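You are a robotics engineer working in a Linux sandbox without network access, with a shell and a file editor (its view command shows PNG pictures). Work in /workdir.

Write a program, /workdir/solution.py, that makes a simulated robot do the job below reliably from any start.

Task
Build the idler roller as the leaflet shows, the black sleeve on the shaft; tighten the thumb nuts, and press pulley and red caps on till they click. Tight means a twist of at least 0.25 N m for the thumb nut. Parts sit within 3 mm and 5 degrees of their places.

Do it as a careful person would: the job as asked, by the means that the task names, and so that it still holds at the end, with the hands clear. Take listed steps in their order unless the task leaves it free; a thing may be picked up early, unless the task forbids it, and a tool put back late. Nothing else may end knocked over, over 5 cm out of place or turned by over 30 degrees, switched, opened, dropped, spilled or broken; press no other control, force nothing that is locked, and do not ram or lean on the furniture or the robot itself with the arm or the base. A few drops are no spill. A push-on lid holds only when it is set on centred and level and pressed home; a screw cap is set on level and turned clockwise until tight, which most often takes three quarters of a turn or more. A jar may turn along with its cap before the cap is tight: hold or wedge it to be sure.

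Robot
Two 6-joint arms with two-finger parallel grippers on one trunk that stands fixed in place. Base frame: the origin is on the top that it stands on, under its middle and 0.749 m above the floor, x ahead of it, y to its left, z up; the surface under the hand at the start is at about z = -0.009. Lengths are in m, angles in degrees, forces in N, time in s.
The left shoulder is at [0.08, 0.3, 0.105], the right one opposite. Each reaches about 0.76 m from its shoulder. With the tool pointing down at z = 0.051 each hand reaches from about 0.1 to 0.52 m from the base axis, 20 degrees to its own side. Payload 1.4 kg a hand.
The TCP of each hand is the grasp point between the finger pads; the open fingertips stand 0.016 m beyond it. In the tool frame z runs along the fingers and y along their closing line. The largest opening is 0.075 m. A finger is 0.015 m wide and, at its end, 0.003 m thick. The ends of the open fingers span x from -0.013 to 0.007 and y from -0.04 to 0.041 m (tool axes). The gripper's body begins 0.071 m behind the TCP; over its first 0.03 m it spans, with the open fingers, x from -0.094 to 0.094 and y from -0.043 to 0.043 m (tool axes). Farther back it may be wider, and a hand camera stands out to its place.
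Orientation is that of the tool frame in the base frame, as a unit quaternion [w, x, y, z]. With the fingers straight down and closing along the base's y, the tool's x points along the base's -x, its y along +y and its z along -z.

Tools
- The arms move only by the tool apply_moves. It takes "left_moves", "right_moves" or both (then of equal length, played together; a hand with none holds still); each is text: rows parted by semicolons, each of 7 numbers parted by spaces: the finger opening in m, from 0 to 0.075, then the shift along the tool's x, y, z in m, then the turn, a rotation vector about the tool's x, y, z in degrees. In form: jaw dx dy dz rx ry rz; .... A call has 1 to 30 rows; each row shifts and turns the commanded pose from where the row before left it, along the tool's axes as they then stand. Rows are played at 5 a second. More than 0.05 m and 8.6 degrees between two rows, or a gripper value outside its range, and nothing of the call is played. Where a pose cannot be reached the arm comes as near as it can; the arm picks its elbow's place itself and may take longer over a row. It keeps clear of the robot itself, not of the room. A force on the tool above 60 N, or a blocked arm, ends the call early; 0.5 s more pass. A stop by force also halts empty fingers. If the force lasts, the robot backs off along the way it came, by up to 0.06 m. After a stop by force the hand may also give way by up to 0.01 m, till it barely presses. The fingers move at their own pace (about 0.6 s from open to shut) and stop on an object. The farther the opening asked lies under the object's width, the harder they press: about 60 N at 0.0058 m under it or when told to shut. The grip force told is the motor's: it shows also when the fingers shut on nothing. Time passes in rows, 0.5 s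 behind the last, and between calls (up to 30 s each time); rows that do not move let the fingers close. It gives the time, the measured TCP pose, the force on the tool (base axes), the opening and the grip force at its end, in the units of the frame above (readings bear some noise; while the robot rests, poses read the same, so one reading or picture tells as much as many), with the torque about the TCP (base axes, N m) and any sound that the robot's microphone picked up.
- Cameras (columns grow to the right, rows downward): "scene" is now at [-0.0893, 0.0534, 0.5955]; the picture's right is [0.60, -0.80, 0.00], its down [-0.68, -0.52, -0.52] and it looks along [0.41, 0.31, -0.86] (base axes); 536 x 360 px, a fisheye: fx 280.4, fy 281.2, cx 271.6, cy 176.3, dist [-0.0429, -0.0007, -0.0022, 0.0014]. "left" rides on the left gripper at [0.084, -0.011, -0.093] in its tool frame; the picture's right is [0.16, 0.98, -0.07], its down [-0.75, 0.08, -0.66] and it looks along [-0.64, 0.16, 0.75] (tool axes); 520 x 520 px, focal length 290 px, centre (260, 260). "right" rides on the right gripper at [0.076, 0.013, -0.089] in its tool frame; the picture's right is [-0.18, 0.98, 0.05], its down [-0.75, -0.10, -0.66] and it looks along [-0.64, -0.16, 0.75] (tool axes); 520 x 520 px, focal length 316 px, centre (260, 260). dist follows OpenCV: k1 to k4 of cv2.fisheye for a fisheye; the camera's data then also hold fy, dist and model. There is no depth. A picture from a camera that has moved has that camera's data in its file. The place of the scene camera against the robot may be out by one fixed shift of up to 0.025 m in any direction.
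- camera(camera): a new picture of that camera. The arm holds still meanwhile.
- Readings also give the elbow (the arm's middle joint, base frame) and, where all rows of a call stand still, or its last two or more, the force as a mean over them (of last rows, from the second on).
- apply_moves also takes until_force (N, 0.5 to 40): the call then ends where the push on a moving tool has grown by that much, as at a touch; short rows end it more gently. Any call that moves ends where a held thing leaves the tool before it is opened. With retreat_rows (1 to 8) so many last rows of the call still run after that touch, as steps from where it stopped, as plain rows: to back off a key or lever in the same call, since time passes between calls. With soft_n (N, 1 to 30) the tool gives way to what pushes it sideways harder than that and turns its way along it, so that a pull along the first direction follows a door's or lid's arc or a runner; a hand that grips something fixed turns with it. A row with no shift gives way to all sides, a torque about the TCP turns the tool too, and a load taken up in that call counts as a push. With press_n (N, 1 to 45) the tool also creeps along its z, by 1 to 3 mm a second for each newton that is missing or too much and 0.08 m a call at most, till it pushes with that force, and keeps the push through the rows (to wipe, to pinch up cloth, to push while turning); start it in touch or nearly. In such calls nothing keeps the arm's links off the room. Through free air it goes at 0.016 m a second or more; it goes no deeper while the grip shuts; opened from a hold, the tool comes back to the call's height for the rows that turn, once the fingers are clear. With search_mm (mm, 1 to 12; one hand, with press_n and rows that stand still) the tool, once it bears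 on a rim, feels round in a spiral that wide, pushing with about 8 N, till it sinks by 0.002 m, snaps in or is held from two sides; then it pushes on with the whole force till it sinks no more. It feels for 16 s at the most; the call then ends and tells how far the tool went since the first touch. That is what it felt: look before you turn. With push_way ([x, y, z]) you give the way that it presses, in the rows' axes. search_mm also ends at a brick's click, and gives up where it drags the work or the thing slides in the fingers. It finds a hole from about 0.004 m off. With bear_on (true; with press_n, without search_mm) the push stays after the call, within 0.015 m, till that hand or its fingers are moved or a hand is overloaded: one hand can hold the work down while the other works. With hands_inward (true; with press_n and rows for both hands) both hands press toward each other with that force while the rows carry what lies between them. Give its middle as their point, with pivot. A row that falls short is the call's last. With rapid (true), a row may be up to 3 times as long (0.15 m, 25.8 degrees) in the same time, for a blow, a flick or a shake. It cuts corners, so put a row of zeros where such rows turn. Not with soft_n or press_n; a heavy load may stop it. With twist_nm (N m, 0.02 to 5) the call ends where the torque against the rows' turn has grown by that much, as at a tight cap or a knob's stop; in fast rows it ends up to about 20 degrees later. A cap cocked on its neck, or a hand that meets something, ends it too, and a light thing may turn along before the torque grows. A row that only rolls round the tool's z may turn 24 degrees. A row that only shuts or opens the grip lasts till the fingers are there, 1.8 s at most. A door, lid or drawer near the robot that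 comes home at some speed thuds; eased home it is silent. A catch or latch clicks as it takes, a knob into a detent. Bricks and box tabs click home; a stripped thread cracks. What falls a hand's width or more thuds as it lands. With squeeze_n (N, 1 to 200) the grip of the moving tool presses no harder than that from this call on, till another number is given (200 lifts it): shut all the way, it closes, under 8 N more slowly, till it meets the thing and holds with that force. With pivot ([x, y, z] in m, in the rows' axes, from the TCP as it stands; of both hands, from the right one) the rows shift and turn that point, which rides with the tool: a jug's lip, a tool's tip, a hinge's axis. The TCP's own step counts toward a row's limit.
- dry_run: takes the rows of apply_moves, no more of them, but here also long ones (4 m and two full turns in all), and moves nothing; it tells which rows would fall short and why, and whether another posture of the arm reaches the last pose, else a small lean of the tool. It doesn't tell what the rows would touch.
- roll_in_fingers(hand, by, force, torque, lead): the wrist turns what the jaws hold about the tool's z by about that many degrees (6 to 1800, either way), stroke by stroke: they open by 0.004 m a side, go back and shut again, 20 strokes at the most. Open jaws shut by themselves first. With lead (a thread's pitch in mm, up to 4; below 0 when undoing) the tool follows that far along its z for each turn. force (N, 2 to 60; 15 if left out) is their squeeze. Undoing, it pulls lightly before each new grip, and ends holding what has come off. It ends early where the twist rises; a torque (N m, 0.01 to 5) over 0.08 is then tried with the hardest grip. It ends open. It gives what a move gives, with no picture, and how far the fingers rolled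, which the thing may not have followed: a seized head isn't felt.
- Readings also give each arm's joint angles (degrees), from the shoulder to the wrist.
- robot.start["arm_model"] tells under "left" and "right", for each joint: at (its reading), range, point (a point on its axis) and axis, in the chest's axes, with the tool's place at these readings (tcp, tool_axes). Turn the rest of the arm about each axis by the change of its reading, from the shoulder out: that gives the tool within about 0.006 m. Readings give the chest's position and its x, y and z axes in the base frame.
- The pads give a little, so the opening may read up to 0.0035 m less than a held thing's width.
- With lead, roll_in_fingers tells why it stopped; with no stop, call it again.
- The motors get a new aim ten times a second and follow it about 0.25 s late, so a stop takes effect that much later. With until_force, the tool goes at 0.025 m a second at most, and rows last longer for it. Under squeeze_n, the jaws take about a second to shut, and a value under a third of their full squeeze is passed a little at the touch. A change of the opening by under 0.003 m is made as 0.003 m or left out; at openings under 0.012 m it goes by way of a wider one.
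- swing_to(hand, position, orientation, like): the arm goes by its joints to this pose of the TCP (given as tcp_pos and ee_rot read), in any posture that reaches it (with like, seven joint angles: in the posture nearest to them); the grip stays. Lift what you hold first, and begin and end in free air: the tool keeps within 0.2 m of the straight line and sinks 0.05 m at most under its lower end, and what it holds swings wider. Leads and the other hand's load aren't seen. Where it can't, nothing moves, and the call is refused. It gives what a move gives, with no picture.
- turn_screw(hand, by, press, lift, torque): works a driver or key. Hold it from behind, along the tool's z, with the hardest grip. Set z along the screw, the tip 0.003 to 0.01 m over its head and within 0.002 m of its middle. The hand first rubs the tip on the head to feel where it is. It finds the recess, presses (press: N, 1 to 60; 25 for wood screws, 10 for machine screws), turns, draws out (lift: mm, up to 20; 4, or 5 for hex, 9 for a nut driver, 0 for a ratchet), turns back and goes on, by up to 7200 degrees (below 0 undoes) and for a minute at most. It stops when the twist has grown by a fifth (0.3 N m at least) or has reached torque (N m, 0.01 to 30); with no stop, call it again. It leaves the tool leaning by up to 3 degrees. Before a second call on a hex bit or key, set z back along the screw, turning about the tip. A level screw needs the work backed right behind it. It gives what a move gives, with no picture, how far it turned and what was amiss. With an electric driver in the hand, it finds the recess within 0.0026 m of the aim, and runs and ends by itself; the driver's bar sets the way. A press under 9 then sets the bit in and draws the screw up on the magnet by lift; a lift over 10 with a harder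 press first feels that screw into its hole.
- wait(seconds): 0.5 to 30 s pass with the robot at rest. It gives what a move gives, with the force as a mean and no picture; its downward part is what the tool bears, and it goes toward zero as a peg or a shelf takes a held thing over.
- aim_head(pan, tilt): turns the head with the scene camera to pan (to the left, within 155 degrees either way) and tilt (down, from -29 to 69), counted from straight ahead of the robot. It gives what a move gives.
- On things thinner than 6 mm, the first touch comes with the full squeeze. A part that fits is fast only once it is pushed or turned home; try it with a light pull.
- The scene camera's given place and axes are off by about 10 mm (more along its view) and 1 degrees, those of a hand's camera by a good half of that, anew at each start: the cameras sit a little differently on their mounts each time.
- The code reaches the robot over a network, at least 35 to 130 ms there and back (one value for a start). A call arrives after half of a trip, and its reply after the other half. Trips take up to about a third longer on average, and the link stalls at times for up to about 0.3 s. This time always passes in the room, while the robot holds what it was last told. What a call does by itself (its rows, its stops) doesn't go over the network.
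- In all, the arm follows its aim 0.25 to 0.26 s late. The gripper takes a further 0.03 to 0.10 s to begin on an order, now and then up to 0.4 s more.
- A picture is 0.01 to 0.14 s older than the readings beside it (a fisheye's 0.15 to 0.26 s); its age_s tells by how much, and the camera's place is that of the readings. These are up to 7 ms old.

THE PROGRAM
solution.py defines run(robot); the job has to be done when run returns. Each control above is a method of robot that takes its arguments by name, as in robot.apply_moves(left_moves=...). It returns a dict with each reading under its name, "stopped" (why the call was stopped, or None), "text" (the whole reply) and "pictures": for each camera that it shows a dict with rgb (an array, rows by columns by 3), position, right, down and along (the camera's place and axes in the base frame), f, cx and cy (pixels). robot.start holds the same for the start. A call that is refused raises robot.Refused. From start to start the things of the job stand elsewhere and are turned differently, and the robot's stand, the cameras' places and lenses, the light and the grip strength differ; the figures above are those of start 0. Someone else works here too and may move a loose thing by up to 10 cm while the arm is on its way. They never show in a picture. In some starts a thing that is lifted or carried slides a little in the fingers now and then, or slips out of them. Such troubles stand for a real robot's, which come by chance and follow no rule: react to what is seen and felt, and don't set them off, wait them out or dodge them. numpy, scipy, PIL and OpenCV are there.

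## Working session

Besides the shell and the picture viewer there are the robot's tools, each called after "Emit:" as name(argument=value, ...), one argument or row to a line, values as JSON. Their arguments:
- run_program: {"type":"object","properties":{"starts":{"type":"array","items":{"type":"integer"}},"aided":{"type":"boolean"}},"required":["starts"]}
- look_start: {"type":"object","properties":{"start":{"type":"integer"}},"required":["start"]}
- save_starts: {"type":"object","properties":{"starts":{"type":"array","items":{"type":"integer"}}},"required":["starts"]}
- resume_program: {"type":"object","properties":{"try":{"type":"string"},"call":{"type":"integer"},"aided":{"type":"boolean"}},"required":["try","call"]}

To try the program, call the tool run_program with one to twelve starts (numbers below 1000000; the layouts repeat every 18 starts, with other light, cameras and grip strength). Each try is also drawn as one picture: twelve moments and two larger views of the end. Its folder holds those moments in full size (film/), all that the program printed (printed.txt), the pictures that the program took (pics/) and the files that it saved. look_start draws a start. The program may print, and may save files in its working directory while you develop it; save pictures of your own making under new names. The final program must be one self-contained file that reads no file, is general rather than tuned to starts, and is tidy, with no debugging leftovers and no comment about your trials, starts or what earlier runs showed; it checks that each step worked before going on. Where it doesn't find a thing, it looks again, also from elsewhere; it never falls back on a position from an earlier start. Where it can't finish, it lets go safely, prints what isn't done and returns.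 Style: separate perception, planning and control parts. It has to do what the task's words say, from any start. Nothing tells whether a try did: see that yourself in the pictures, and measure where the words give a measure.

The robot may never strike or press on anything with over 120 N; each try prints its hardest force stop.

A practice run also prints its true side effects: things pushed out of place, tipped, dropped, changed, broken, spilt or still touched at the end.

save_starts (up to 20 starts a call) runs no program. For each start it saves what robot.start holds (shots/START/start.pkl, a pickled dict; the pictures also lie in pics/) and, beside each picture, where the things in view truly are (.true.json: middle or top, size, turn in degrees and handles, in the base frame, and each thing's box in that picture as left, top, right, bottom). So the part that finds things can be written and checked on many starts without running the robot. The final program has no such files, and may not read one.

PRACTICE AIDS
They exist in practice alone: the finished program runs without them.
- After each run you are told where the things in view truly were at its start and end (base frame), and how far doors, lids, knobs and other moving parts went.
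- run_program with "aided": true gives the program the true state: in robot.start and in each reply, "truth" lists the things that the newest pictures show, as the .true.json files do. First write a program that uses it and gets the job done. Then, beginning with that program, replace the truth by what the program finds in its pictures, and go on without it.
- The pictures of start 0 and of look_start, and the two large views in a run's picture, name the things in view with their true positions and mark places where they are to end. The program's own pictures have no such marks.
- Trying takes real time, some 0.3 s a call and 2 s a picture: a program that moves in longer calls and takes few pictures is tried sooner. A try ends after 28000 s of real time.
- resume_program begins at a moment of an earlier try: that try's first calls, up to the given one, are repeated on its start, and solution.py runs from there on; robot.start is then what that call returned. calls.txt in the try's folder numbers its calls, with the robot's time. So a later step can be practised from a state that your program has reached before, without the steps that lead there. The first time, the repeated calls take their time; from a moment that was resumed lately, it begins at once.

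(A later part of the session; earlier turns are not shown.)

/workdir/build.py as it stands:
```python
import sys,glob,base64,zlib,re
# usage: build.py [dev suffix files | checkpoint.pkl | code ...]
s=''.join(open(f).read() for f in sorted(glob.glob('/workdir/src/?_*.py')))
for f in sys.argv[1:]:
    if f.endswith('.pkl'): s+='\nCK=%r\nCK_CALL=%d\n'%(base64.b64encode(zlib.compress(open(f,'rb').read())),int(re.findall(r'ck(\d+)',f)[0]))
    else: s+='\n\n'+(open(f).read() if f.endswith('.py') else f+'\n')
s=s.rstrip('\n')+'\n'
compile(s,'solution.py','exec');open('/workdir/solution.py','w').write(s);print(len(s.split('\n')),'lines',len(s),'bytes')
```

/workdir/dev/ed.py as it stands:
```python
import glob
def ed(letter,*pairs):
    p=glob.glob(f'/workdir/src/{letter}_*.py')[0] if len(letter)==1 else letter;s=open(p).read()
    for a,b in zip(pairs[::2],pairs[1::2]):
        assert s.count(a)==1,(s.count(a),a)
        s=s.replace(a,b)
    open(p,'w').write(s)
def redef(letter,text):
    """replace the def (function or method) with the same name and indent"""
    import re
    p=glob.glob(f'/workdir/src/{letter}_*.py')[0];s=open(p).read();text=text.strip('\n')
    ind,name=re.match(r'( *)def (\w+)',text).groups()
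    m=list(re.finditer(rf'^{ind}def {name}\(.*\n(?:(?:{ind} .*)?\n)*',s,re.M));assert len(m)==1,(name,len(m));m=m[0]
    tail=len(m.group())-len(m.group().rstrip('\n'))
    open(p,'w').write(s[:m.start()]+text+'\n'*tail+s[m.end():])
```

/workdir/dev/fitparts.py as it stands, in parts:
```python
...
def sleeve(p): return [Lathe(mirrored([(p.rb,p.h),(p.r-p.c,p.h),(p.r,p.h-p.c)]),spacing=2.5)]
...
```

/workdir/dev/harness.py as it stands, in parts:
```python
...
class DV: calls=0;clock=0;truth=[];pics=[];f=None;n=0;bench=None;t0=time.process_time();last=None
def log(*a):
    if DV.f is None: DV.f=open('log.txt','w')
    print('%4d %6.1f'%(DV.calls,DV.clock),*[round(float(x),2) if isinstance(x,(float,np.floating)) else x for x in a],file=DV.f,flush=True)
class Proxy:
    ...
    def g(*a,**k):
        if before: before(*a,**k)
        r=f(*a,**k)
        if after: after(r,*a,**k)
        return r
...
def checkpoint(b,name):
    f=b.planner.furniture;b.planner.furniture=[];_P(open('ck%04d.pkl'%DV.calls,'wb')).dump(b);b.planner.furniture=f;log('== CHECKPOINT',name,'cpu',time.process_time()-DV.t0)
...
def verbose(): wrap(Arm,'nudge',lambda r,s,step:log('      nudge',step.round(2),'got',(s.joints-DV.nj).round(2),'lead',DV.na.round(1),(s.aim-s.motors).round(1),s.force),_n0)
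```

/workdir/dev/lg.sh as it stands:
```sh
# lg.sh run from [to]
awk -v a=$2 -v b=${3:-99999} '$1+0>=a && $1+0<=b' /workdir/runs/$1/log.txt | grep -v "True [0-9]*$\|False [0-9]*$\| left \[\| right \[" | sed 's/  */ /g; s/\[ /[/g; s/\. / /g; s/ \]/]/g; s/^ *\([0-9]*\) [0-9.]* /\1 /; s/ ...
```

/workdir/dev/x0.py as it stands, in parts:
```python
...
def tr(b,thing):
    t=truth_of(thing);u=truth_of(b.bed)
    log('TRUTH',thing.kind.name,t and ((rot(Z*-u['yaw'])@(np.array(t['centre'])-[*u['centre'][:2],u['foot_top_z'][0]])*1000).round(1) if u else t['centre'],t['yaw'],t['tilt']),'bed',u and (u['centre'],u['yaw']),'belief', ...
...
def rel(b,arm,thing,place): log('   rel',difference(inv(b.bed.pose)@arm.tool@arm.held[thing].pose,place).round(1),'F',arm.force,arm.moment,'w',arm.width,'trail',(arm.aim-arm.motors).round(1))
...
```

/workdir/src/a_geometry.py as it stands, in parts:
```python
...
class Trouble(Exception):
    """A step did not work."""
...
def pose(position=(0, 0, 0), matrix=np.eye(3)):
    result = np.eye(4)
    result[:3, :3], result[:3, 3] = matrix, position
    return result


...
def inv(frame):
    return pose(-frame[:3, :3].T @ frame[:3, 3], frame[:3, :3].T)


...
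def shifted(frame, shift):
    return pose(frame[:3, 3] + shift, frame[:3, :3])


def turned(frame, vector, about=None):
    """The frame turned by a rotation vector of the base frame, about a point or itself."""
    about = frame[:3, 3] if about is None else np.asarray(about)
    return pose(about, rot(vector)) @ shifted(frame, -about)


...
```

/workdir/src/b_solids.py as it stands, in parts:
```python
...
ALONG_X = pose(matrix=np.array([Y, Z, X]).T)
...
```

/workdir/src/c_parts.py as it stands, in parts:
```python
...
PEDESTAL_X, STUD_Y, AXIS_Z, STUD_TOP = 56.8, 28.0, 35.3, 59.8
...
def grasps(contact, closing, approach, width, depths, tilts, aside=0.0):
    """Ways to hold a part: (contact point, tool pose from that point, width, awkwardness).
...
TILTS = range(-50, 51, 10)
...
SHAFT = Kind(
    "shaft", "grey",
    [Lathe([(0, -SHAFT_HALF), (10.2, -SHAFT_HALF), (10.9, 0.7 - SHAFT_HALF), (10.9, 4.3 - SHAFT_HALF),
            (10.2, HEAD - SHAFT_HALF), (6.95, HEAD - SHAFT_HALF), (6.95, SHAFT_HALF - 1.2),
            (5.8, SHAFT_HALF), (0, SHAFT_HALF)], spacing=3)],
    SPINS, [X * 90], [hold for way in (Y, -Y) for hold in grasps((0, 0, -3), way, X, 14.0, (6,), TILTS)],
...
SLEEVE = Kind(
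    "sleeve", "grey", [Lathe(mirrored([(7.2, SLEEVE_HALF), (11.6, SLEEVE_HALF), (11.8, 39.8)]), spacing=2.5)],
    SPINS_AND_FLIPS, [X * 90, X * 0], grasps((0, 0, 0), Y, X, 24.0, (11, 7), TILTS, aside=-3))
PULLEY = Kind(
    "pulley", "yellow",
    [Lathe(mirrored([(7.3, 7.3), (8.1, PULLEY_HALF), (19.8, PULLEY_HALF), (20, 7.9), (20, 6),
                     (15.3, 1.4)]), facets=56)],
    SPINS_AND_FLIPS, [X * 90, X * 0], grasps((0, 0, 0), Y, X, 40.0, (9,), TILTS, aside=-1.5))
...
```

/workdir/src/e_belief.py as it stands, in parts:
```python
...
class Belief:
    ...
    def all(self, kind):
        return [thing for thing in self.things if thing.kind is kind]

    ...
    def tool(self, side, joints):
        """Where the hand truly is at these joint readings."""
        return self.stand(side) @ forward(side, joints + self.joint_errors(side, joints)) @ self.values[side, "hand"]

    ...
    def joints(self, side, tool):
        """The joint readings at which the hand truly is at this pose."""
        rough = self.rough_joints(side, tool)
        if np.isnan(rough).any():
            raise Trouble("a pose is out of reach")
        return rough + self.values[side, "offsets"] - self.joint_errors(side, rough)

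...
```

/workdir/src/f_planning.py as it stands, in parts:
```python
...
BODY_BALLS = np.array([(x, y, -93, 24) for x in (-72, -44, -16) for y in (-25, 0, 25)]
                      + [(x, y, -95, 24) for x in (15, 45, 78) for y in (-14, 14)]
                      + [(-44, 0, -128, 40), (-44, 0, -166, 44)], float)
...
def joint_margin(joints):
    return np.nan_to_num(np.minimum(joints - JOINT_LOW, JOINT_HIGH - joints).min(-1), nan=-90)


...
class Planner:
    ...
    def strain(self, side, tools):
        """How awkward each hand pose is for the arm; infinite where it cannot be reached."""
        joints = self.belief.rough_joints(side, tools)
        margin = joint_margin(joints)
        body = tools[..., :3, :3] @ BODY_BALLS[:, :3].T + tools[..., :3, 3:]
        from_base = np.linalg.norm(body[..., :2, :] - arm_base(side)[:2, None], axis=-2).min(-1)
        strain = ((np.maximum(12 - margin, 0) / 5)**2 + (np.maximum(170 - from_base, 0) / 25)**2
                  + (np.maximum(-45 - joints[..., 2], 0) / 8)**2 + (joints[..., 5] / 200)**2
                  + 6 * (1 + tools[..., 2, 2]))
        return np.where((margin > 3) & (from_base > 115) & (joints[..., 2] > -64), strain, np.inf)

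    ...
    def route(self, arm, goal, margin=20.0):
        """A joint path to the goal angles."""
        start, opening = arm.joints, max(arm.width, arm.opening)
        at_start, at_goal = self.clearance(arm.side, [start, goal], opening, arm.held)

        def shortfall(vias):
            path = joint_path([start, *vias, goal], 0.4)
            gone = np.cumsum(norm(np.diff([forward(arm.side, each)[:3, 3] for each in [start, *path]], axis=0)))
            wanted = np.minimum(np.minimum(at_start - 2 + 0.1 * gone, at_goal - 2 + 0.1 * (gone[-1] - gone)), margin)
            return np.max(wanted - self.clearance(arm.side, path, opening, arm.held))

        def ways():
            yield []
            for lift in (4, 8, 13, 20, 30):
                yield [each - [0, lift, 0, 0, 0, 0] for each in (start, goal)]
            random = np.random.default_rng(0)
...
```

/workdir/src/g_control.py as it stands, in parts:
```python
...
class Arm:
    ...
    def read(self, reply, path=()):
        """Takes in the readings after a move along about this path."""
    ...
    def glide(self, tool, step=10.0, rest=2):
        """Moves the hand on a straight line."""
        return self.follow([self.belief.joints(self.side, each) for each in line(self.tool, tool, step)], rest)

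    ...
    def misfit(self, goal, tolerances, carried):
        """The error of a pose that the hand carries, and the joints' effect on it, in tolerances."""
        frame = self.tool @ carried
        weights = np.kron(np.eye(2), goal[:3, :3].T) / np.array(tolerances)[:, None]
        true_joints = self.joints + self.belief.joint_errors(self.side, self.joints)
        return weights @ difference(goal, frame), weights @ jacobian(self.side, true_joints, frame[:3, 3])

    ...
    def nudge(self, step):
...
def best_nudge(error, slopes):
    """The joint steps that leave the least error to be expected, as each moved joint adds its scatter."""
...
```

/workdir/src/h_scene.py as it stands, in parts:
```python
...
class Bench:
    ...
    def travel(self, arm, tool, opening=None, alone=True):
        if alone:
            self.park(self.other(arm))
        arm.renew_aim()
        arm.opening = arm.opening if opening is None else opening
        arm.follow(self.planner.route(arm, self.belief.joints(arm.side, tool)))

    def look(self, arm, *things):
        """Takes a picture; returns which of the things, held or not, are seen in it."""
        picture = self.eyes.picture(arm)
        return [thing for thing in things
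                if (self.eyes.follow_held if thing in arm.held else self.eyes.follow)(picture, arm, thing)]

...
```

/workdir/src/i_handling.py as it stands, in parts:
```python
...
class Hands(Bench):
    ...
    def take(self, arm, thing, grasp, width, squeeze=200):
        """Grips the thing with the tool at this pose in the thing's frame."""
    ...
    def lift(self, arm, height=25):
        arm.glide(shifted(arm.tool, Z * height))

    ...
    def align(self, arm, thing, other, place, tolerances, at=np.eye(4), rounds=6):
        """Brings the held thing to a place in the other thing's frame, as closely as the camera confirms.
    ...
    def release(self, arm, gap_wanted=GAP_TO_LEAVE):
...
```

```bash
cd /workdir && sh dev/lg.sh 024_start8 179 | cut -c1-220; grep -A25 Traceback runs/024_start8/log.txt | grep -v "^ *[0-9]" | tail -8
```

```text
184 sleeve s0.91 v1.00 [0.4 -0.8 0.2 0.9 0 0.1] m2
186 sleeve s0.92 v1.00 [-0.4 0.4 -0 0.4 0.1 0.1] m2
186 settle True 0 [-1.5 0 -2.2 -0.1 -0.2 0.2]
188 sleeve s0.84 v1.00 [0.6 1.3 -0.3 0.4 -0 0.2] m3
191 settle True 3 [-0.3 -0.5 1 -0.2 0.8 -0.2]
194 sleeve s0.89 v0.65 [0.3 -0.3 -0.1 -0.8 0 -0.1] m1
194 sleeve s0.89 v0.65 [0.3 -0.3 -0 -0.9 0 -0.1] m0
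195 >> apply_moves {} the right forearm leant on something, up to 49 N | hardest press of base, trunk or arm so far: 49 N | stops so far: 1 | stopped in row 30 (right hand): the arm was blocked (forearm on something outs
195 Traceback (most recent call last):
195 scale 97.27 table -5.22
195 END cpu 1.23
    ~~~~~~~~~~^^^^^^^^^^^^^^^^^^^^^^^^^^^^^^^^^^^^^^^^^^^^^^^^^^^^^^^^^^^^^
  File "solution.py", line 1505, in follow
    return self.play(self.aims_along(path), path, rest)
           ~~~~~~~~~^^^^^^^^^^^^^^^^^^^^^^^^^^^^^^^^^^^
  File "solution.py", line 1501, in play
    raise Trouble(f"the {self.side} arm was stopped: {reply['stopped'] or 'out of reach'}")
<run_path>.Trouble: the right arm was stopped: stopped in row 30 (right hand): the arm was blocked (forearm on something outside); the commanded pose is now the measured one
```

View /workdir/runs/024_start8/film.png

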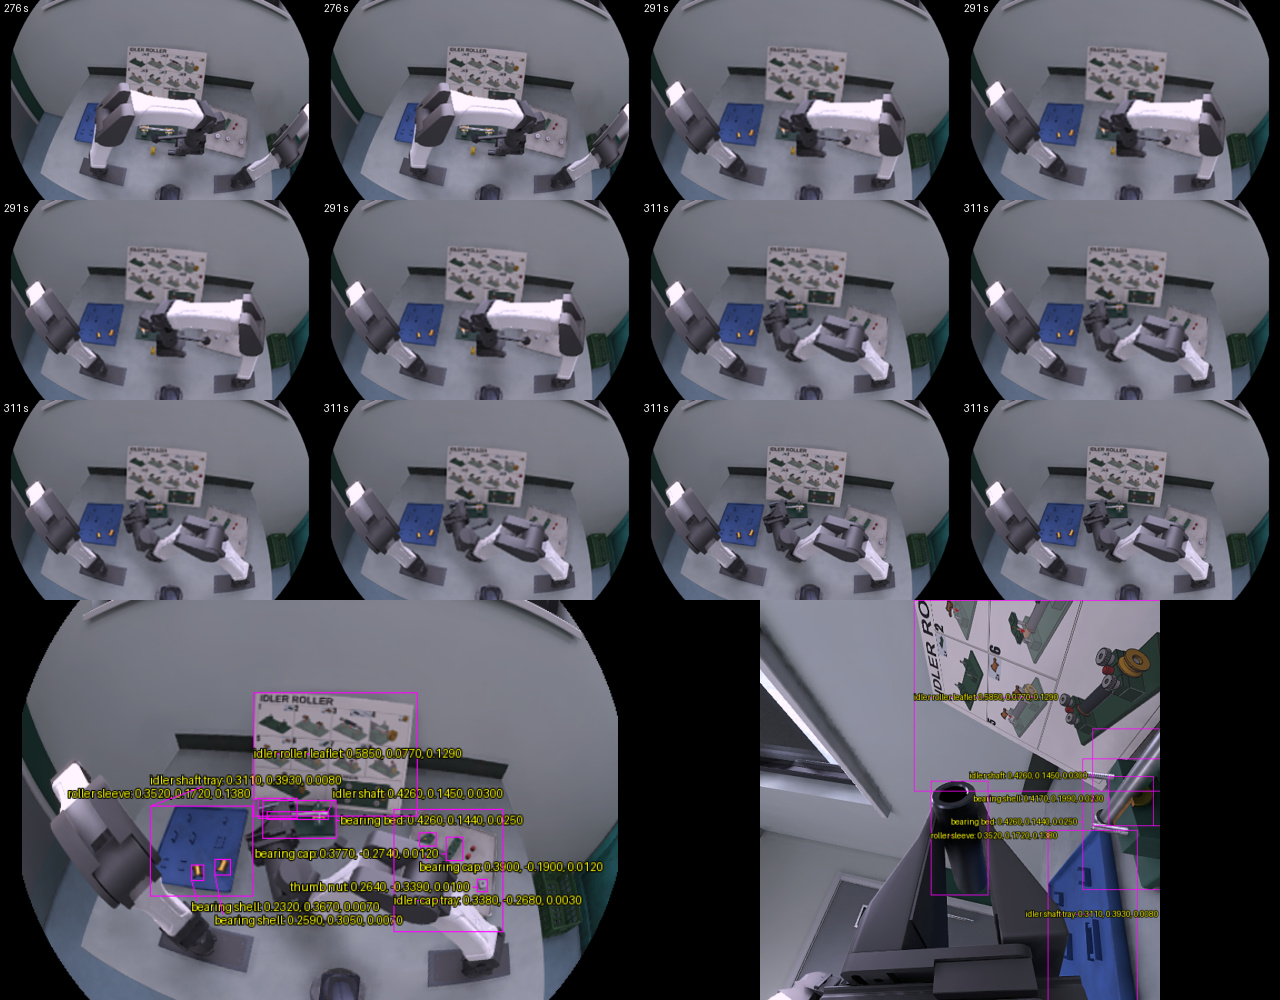

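```bash
cd /workdir && cat dev/x4.py && grep ">>" runs/024_start8/log.txt
```

```text
TOP=Hands
def axis(x,s): return pose((x*s,0,(AXIS_Z-.3)*s))@ALONG_X
def main(b):
    B=b.belief;s=B.scale;shaft,sleeve,pulley=(B.all(k)[0] for k in (SHAFT,SLEEVE,PULLEY));L,R=b.arms['left'],b.arms['right']
    b.bed.pose=shifted(b.bed.pose,Z*-1.27);B.values['table']-=1.27;b.furnish()
    B.tie(shaft,b.bed,b.bed.pose@axis(-1,s),spread((.1,.1,1),.05,b.bed.pose@axis(0,s)))
    SLEEVE.holds=grasps((0,0,-22),Y,X,24.0,(5,),TILTS,aside=1);SLEEVE.resize(s)
    best=(np.inf,)
    for i,g in enumerate(SLEEVE.grasps):
        fr=b.bed.pose@axis(0,s)@turn(X*180)@np.array(SPINS)
        c,k=b.planner.choose('right',fr@g,30,[sleeve,shaft],Z*25);c2,f2=b.planner.reach('right',sleeve,sleeve.pose,g,35)
        c+=((TILTS[i]-20)/10)**2
        if c+c2<best[0]: best=(c+c2,g,inv(b.bed.pose)@fr[k],f2)
    _,g,place,f2=best;b.place=place
    b.take(R,sleeve,inv(sleeve.pose)@f2@g,24*s);b.lift(R,50);b.see(R,sleeve)
    b.travel(R,b.bed.pose@shifted(place,X*140+Z*5)@inv(R.held[sleeve].pose));b.look(R,b.bed,shaft,sleeve)
    way=b.bed.pose[:3,0];T=inv(shaft.pose)@b.planner.pushing('left',apply(shaft.pose,Z*(-83*s-4)),way,0,[])
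    b.travel(L,shifted(shaft.pose@T,-way*15+Z*10),0,alone=False);b.look(L,b.bed,shaft)
    L.glide(shaft.pose@T);b.look(L,b.bed,shaft);L.settle(shifted(shaft.pose@T,way*3),(1.5,1.5,1.5,3,3,3));b.look(L,b.bed,shaft);tr(b,shaft)
    b.look(R,b.bed,shaft,sleeve);tip=apply(inv(b.bed.pose)@shaft.pose,Z*83*s)[0];log('tip',tip);b.tip=tip
    log(b.align(R,sleeve,b.bed,shifted(place,X*(tip+40*s+4)),(.5,.5,1.5,1.2,1.2,4),pose(Z*40*s)));tr(b,sleeve);checkpoint(b,'aligned')
    for d in (-2,-8,-13):
        R.glide(b.bed.pose@shifted(place,X*(tip+40*s+d))@inv(R.held[sleeve].pose),2);rel(b,R,sleeve,shifted(place,X*(tip+40*s)))
    b.look(R,b.bed,sleeve);tr(b,sleeve);tr(b,shaft);checkpoint(b,'in')
 195  310.6   >> apply_moves {} the right forearm leant on something, up to 49 N | hardest press of base, trunk or arm so far: 49 N | stops so far: 1 | stopped in row 30 (right hand): the arm was blocked (forearm on something outside); the commanded pose is now the measured one
```

```bash
cd /workdir && python - <<'EOF'
exec(open('dev/ed.py').read())
ed('f','''opening, arm.held)

        def shortfall''','''opening, arm.held)
        if at_goal < -2 or joint_margin(goal) < 0:
            raise Trouble(f"the {arm.side} arm has no room where it should go")

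        def shortfall''')
ed('dev/x4.py','b.take(R,sleeve,inv(sleeve.pose)@f2@g,24*s)','sleeve.pose=f2;b.take(R,sleeve,g,24*s)')
EOF
python build.py dev/harness.py dev/x0.py dev/x4.py runs/020_start8/ck0179.pkl
```

```text
1945 lines 298129 bytes
```

Emit:
resume_program(
  try="020_start8",
  call=179,
  aided=true,
)

```text
start 8: the program ran to its end; ended at 304 s after 15 calls; force stops 0; side effects: idler sleeve is still touched; picture: runs/025_start8/film.png
truly, at the start (base frame, m): bearing bed middle [0.3, 0.084, 0.025], turned -90.0 degrees; bearing shell middle [0.231, 0.367, 0.007], turned -153.0 degrees; bearing shell middle [0.259, 0.305, 0.007], turned -6.0 degrees; idler shaft middle [0.393, 0.401, 0.015], turned 5.0 degrees; roller sleeve middle [0.322, 0.443, 0.019], turned -175.0 degrees; bearing cap middle [0.39, -0.19, 0.012], turned 44.0 degrees; bearing cap middle [0.377, -0.274, 0.012], turned -126.0 degrees; belt pulley middle [0.329, 0.336, 0.019], turned 5.0 degrees; nipple cap middle [0.352, -0.316, 0.006], turned -104.0 degrees; thumb nut middle [0.328, -0.148, 0.01], turned 164.0 degrees; thumb nut middle [0.296, -0.209, 0.01], turned 166.0 degrees; nipple cap middle [0.378, -0.336, 0.006], turned 92.0 degrees; thumb nut middle [0.281, -0.265, 0.01], turned -167.0 degrees; thumb nut middle [0.264, -0.339, 0.01], turned -18.0 degrees; idler cap tray middle [0.338, -0.268, 0.003], turned -106.0 degrees; idler shaft tray middle [0.311, 0.393, 0.008], turned -85.0 degrees
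truly, at the end (base frame, m): bearing bed middle [0.3, 0.084, 0.025], turned -90.0 degrees; bearing shell middle [0.3, 0.029, 0.023], turned 90.0 degrees; bearing shell middle [0.232, 0.367, 0.007], turned -153.0 degrees; bearing shell middle [0.259, 0.305, 0.007], turned -6.0 degrees; idler shaft middle [0.3, 0.085, 0.03], turned 180.0 degrees; roller sleeve middle [0.294, -0.057, 0.029], turned -1.0 degrees; bearing cap middle [0.39, -0.19, 0.012], turned 44.0 degrees; bearing cap middle [0.377, -0.274, 0.012], turned -126.0 degrees; belt pulley middle [0.198, 0.088, 0.016], turned -179.0 degrees; thumb nut middle [0.328, -0.148, 0.01], turned 164.0 degrees; thumb nut middle [0.296, -0.209, 0.01], turned 166.0 degrees; thumb nut middle [0.281, -0.265, 0.01], turned -167.0 degrees; thumb nut middle [0.264, -0.339, 0.01], turned -18.0 degrees; idler cap tray middle [0.338, -0.268, 0.003], turned -106.0 degrees; idler shaft tray middle [0.311, 0.393, 0.008], turned -85.0 degrees; idler roller leaflet middle [0.58, 0.078, 0.129], turned -92.0 degrees
e {side} hand cannot get at the end of the shaft")
<run_path>.Trouble: the left hand cannot get at the end of the shaft
```

```bash
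cd /workdir && sh dev/lg.sh 025_start8 192 | cut -c1-220; grep -A25 Traceback runs/025_start8/log.txt | grep -v "^ *[0-9]" | tail -8
```

```text
192 sleeve s0.85 v0.65 [0.2 -0.1 0.4 -0.3 0 0.3] m0
192 sleeve s0.86 v0.64 [0.2 -0.3 0.6 -0.5 0 0.3] m0
194 bed NOT SEEN s0.51 v0.08 [1.3 0 0.6 0.1 -0.1 -0.1] m1
194 shaft s0.72 v0.29 [2.3 0.7 -0.4 0 -0.2 -0.1] m2
194 sleeve s0.80 v0.65 [-0.1 -0 0.2 0.2 -0 -0] m1
194 sleeve s0.81 v0.65 [-0.2 -0.3 0.9 0.2 -0 -0.3] m0
194 Traceback (most recent call last):
194 scale 97.3 table -5.47
194 END cpu 1.89
    ~~~~^^^
  File "solution.py", line 1934, in main
    way=b.bed.pose[:3,0];T=inv(shaft.pose)@b.planner.pushing('left',apply(shaft.pose,Z*(-83*s-4)),way,0,[])
                                           ~~~~~~~~~~~~~~~~~^^^^^^^^^^^^^^^^^^^^^^^^^^^^^^^^^^^^^^^^^^^^^^^
  File "solution.py", line 1363, in pushing
    raise Trouble(f"the {side} hand cannot get at the end of the shaft")
<run_path>.Trouble: the left hand cannot get at the end of the shaft
```

```bash
cd /workdir && python dev/show.py 025_start8 2 520 194 194:-:130
```

```text
(no output)
```

View /workdir/v/a.png

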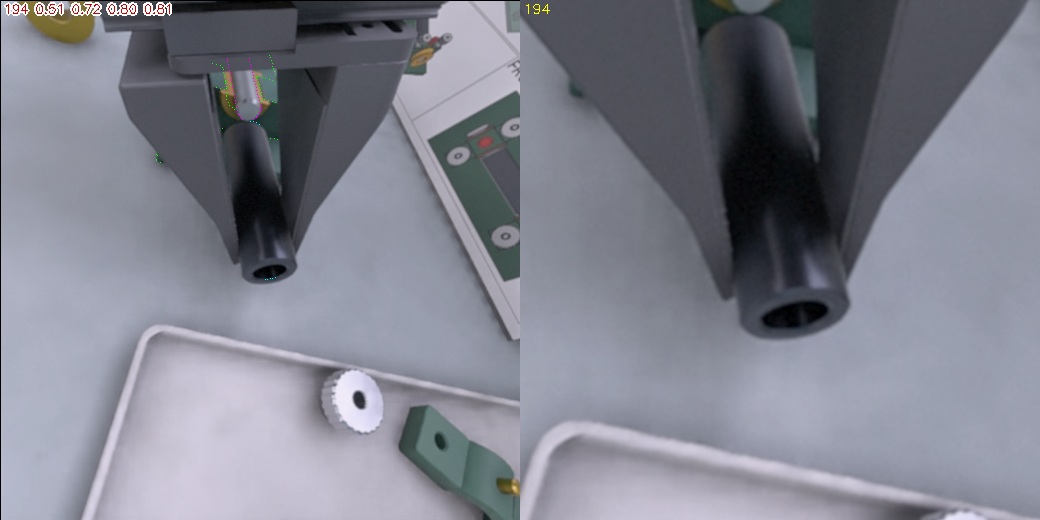

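```bash
cd /workdir && python - <<'EOF'
exec(open('dev/ed.py').read())
ed('f','''        return np.where((margin > 3) & (from_base > 115) & (joints[..., 2] > -64), strain, np.inf)''','''        above = (body[..., 2, :] - BODY_BALLS[:, 3]).min(-1) - self.belief.table
        return np.where((margin > 3) & (from_base > 115) & (joints[..., 2] > -64) & (above > 8), strain, np.inf)''')
ed('dev/x4.py','grasps((0,0,-22),Y,X,24.0,(5,),TILTS,aside=1)','grasps((0,0,0),Y,X,24.0,(6,),TILTS,aside=1)','((TILTS[i]-20)/10)**2','(TILTS[i]/10)**2',
'''    b.travel(R,b.bed.pose@shifted(place,X*140+Z*5)@inv(R.held[sleeve].pose));b.look(R,b.bed,shaft,sleeve)
''','''    b.travel(R,b.bed.pose@shifted(place,X*110+Z*45)@inv(R.held[sleeve].pose));b.look(R,b.bed,shaft,sleeve)
    R.glide(b.bed.pose@shifted(place,X*140+Z*25)@inv(R.held[sleeve].pose));R.glide(b.bed.pose@shifted(place,X*135+Z*2)@inv(R.held[sleeve].pose));b.look(R,b.bed,shaft,sleeve)
''')
EOF
python build.py dev/harness.py dev/x0.py dev/x4.py runs/020_start8/ck0179.pkl
```

```text
1947 lines 298392 bytes
```

Emit:
resume_program(
  try="020_start8",
  call=179,
  aided=true,
)

```text
start 8: the program ran to its end; ended at 349 s after 53 calls; force stops 0; side effects: idler shaft is still touched; idler sleeve is still touched; picture: runs/026_start8/film.png
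truly, at the start (base frame, m): bearing bed middle [0.3, 0.084, 0.025], turned -90.0 degrees; bearing shell middle [0.231, 0.367, 0.007], turned -153.0 degrees; bearing shell middle [0.259, 0.305, 0.007], turned -6.0 degrees; idler shaft middle [0.393, 0.401, 0.015], turned 5.0 degrees; roller sleeve middle [0.322, 0.443, 0.019], turned -175.0 degrees; bearing cap middle [0.39, -0.19, 0.012], turned 44.0 degrees; bearing cap middle [0.377, -0.274, 0.012], turned -126.0 degrees; belt pulley middle [0.329, 0.336, 0.019], turned 5.0 degrees; nipple cap middle [0.352, -0.316, 0.006], turned -104.0 degrees; thumb nut middle [0.328, -0.148, 0.01], turned 164.0 degrees; thumb nut middle [0.296, -0.209, 0.01], turned 166.0 degrees; nipple cap middle [0.378, -0.336, 0.006], turned 92.0 degrees; thumb nut middle [0.281, -0.265, 0.01], turned -167.0 degrees; thumb nut middle [0.264, -0.339, 0.01], turned -18.0 degrees; idler cap tray middle [0.338, -0.268, 0.003], turned -106.0 degrees; idler shaft tray middle [0.311, 0.393, 0.008], turned -85.0 degrees
truly, at the end (base frame, m): bearing bed middle [0.3, 0.084, 0.025], turned -90.0 degrees; bearing shell middle [0.3, 0.029, 0.023], turned 90.0 degrees; bearing shell middle [0.3, 0.139, 0.023], turned 90.0 degrees; bearing shell middle [0.232, 0.367, 0.007], turned -153.0 degrees; idler shaft middle [0.3, 0.083, 0.03], turned 180.0 degrees; roller sleeve middle [0.292, -0.037, 0.021], turned -12.0 degrees; bearing cap middle [0.39, -0.19, 0.012], turned 44.0 degrees; bearing cap middle [0.377, -0.274, 0.012], turned -126.0 degrees; belt pulley middle [0.198, 0.088, 0.016], turned -179.0 degrees; thumb nut middle [0.328, -0.148, 0.01], turned 164.0 degrees; thumb nut middle [0.296, -0.209, 0.01], turned 166.0 degrees; nipple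 cap middle [0.378, -0.336, 0.006], turned 92.0 degrees; thumb nut middle [0.281, -0.265, 0.01], turned -167.0 degrees; idler shaft tray middle [0.311, 0.393, 0.008], turned -85.0 degrees; idler cap tray middle [0.338, -0.268, 0.003], turned -106.0 degrees; idler roller leaflet middle [0.58, 0.078, 0.129], turned -92.0 degrees
```

```bash
cd /workdir && sh dev/lg.sh 026_start8 192 | cut -c1-220; grep -A25 Traceback runs/026_start8/log.txt | grep -v "^ *[0-9]" | tail -8
```

```text
193 settle False 5 [-1.5 -0.2 0.1 0.1 0.2 0]
196 sleeve s0.86 v0.73 [0.2 0.4 0.5 -0.6 0 -0.2] m1
196 sleeve s0.85 v0.74 [0.2 0.3 0.6 -0.7 0 -0.2] m0
198 bed s0.78 v0.40 [1 -1.3 0.2 -0 0 -0.2] m2
198 shaft s0.70 v0.23 [0.9 4 -2.8 -0 0 -0] m1
198 sleeve s0.76 v0.77 [-0.1 0.1 -0.1 -0 -0 0.1] m1
198 sleeve s0.77 v0.82 [-0.1 0.2 -0.4 0 0 0.2] m0
201 bed s0.55 v0.20 [0.3 0.1 0.1 0.1 -0 0.1] m1
201 shaft s0.71 v0.54 [-0.6 -4 1.8 -0 0 0.1] m1
201 sleeve s0.81 v0.73 [0.1 0 0.1 0.1 -0 -0] m1
201 sleeve s0.82 v0.73 [0.1 -0.1 0.3 0.3 -0 -0.1] m0
203 bed s0.75 v0.78 [1.4 2 -0.1 0.4 -0.3 0.1] m8
203 shaft s0.67 v0.67 [-1.1 1.4 0.6 0.2 -0 0.1] m3
205 bed s0.75 v0.74 [0.7 0.6 -0.4 0.2 -0.3 -0.1] m6
205 shaft s0.67 v0.64 [-1.1 1.9 0.4 0.2 -0 0.1] m3
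208 settle True 3 [1.3 0.1 -0.4 -0.6 0.5 0]
209 bed s0.75 v0.75 [0.1 0.1 0.6 0.1 0 -0] m4
209 shaft s0.69 v0.63 [-0.3 -0.2 0.2 0.1 0 0.1] m4
209 TRUTH shaft (array([1., -0., 34.]), 180.0, 90) bed ([0.3, 0.084, 0.025], -90.0) belief [0.08 -0.02 34.02]
210 bed s0.59 v0.18 [-0.1 -0.3 -0.1 0.1 0 0.1] m2
210 shaft s0.63 v0.53 [-0.5 -5 2.1 -0 0 0.1] m4
210 sleeve s0.79 v0.73 [0.1 0 0 0.1 -0 -0.1] m1
210 sleeve s0.79 v0.73 [0.1 -0 0.2 0.2 -0 -0.2] m0
210 tip 80.88
211 bed s0.56 v0.19 [-0.1 -0.2 -0 0 0 0.1] m1
211 sleeve s0.79 v0.73 [0 0 0 0 -0 -0.] m0
211 sleeve s0.80 v0.73 [0.1 -0 0.1 0.1 -0 -0.1] m0
217 settle False 6 [1.8 -0.1 -2.8 -0.6 0.4 4.4]
218 bed s0.66 v0.32 [0.8 0.1 0.2 0 -0 -0.1] m1
218 sleeve s0.81 v0.73 [0 -0 -0 -0.1 0 -0.1] m0
218 sleeve s0.81 v0.74 [0 -0.1 0 -0.2 0 -0.2] m0
224 settle False 6 [-1.4 -1.4 0.2 0.2 0.2 1]
225 bed s0.56 v0.27 [0.4 0.5 0.4 0.1 -0.1 0] m1
225 sleeve s0.79 v0.74 [0 -0 0.1 0.1 -0 -0] m0
225 sleeve s0.81 v0.74 [0 -0.1 0.2 0.2 -0 -0.1] m0
227 settle True 2 [-0.3 -0.1 0.1 0 -0.3 2.3]
228 bed s0.58 v0.27 [-0.1 -0.1 -0.3 -0 0 0.1] m1
228 sleeve s0.83 v0.74 [0 -0 -0 -0.1 0 -0.1] m0
228 sleeve s0.84 v0.74 [0 -0.1 0 -0.2 0 -0.1] m0
228 True
228 TRUTH sleeve (array([124., -1., 34.]), -1.0, 90) bed ([0.3, 0.084, 0.025], -90.0) belief [123.8 -0.1 34.01]
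228 == CHECKPOINT aligned cpu 3.14
229 rel [0.9 -3.3 -5 -1.1 -0.6 -0.1] F [-3.6 -4 -3.2] [0.05 -0.04 -0.04] w 22.7 trail [-0.3 0.9 -1.6 0.5 0.6 0.8]
230 rel [0.7 -3.8 -6.3 -0.9 -2 -0.3] F [-2.1 -5.8 -2.8] [0.09 0.03 0.01] w 22.7 trail [0.4 0.9 -2.1 0 -0.8 -0.6]
231 rel [0.4 -6.3 -9.2 -1.9 -2.9 -0.9] F [-1.6 -6.6 -2] [-0.01 -0.04 0.04] w 22.7 trail [0.7 0.5 -2.2 -2.4 1.2 -0.2]
232 bed s0.77 v0.15 [0.4 0.7 0.5 0.2 -0.1 0.1] m1
232 sleeve s0.80 v0.72 [-0 0 0 0.1 0 0.1] m0
232 sleeve s0.80 v0.71 [-0 0.1 -0 0.2 0 0.2] m0
232 TRUTH sleeve (array([121., -8., 25.]), -12.0, 87) bed ([0.3, 0.084, 0.025], -90.0) belief [120.78 -6.67 24.62]
232 TRUTH shaft (array([1., -0., 34.]), 180.0, 90) bed ([0.3, 0.084, 0.025], -90.0) belief [0.14 0.03 34.03]
232 == CHECKPOINT in cpu 3.33
232 scale 97.42 table -5.03
232 END cpu 3.33
```

```bash
cd /workdir && cp dev/x4.py dev/x4a.py && cat > dev/x4.py <<'EOF'
TOP=Hands
def axis(x,s): return pose((x*s,0,(AXIS_Z-.3)*s))@ALONG_X
def main(b):
    verbose();B=b.belief;s=B.scale;shaft,sleeve,pulley=(B.all(k)[0] for k in (SHAFT,SLEEVE,PULLEY));L,R=b.arms['left'],b.arms['right']
    place,tip=b.place,b.tip;at=pose(Z*40*s);g=R.held[sleeve].pose
    for d in (-3.5,-7,-8):
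        R.nudge(best_nudge(*R.misfit(b.bed.pose@shifted(place,X*(tip+40*s+d))@at,(.3,.3,1,5,5,10),g@at)));rel(b,R,sleeve,shifted(place,X*(tip+40*s)))
    b.look(R,b.bed,sleeve);tr(b,sleeve);tr(b,shaft);checkpoint(b,'in')
    pivot=np.array([-72,0,AXIS_Z])*s
    def P(x,t): return turned(shifted(place,X*x),Y*-t,pivot)
    x0=tip+40*s-8
    for x,t in ((x0-2,6),(x0-20,7),(x0-50,7),(x0-80,7),(15,7),(0,7)):
        R.glide(b.bed.pose@P(x,t)@inv(g),4);rel(b,R,sleeve,P(x,t));L.read(DV.last);log(L.force,inv(b.bed.pose)@L.tool[:,3])
    b.look(R,b.bed,sleeve);tr(b,sleeve);tr(b,shaft);checkpoint(b,'slid')
    log(b.align(R,sleeve,b.bed,P(0,7),(2,2,.7,3,3,5)));g=R.held[sleeve].pose
    R.glide(b.bed.pose@P(0,0)@inv(g),3);rel(b,R,sleeve,P(0,0));b.look(R,b.bed,sleeve);tr(b,sleeve);tr(b,shaft)
    b.release(R);b.lift(R,45);b.look(R,b.bed,sleeve,shaft);tr(b,sleeve);tr(b,shaft);b.look(L,b.bed,sleeve,shaft);checkpoint(b,'sleeved')
EOF
python build.py dev/harness.py dev/x0.py dev/x4.py runs/026_start8/ck0228.pkl
```

```text
1939 lines 298211 bytes
```

Emit:
resume_program(
  try="026_start8",
  call=228,
  aided=true,
)

```text
start 8: the program ran to its end; ended at 418 s after 59 calls; force stops 0; side effects: the hand isn't clear of idler bed; picture: runs/027_start8/film.png
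truly, at the start (base frame, m): bearing bed middle [0.3, 0.084, 0.025], turned -90.0 degrees; bearing shell middle [0.231, 0.367, 0.007], turned -153.0 degrees; bearing shell middle [0.259, 0.305, 0.007], turned -6.0 degrees; idler shaft middle [0.393, 0.401, 0.015], turned 5.0 degrees; roller sleeve middle [0.322, 0.443, 0.019], turned -175.0 degrees; bearing cap middle [0.39, -0.19, 0.012], turned 44.0 degrees; bearing cap middle [0.377, -0.274, 0.012], turned -126.0 degrees; belt pulley middle [0.329, 0.336, 0.019], turned 5.0 degrees; nipple cap middle [0.352, -0.316, 0.006], turned -104.0 degrees; thumb nut middle [0.328, -0.148, 0.01], turned 164.0 degrees; thumb nut middle [0.296, -0.209, 0.01], turned 166.0 degrees; nipple cap middle [0.378, -0.336, 0.006], turned 92.0 degrees; thumb nut middle [0.281, -0.265, 0.01], turned -167.0 degrees; thumb nut middle [0.264, -0.339, 0.01], turned -18.0 degrees; idler cap tray middle [0.338, -0.268, 0.003], turned -106.0 degrees; idler shaft tray middle [0.311, 0.393, 0.008], turned -85.0 degrees
truly, at the end (base frame, m): bearing bed middle [0.3, 0.084, 0.025], turned -90.0 degrees; bearing shell middle [0.303, 0.029, 0.024], turned 90.0 degrees; bearing shell middle [0.306, 0.139, 0.027], turned 90.0 degrees; bearing shell middle [0.232, 0.367, 0.007], turned -153.0 degrees; bearing shell middle [0.259, 0.305, 0.007], turned -6.0 degrees; idler shaft middle [0.299, 0.083, 0.03], turned -180.0 degrees; roller sleeve middle [0.299, 0.083, 0.03], turned 0.0 degrees; bearing cap middle [0.39, -0.19, 0.012], turned 44.0 degrees; bearing cap middle [0.377, -0.274, 0.012], turned -126.0 degrees; belt pulley middle [0.198, 0.088, 0.016], turned -179.0 degrees; nipple cap middle [0.352, -0.316, 0.006], turned -104.0 degrees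; thumb nut middle [0.328, -0.148, 0.01], turned 164.0 degrees; thumb nut middle [0.296, -0.209, 0.01], turned 166.0 degrees; nipple cap middle [0.378, -0.336, 0.006], turned 92.0 degrees; thumb nut middle [0.281, -0.265, 0.01], turned -167.0 degrees; thumb nut middle [0.264, -0.339, 0.01], turned -18.0 degrees
```

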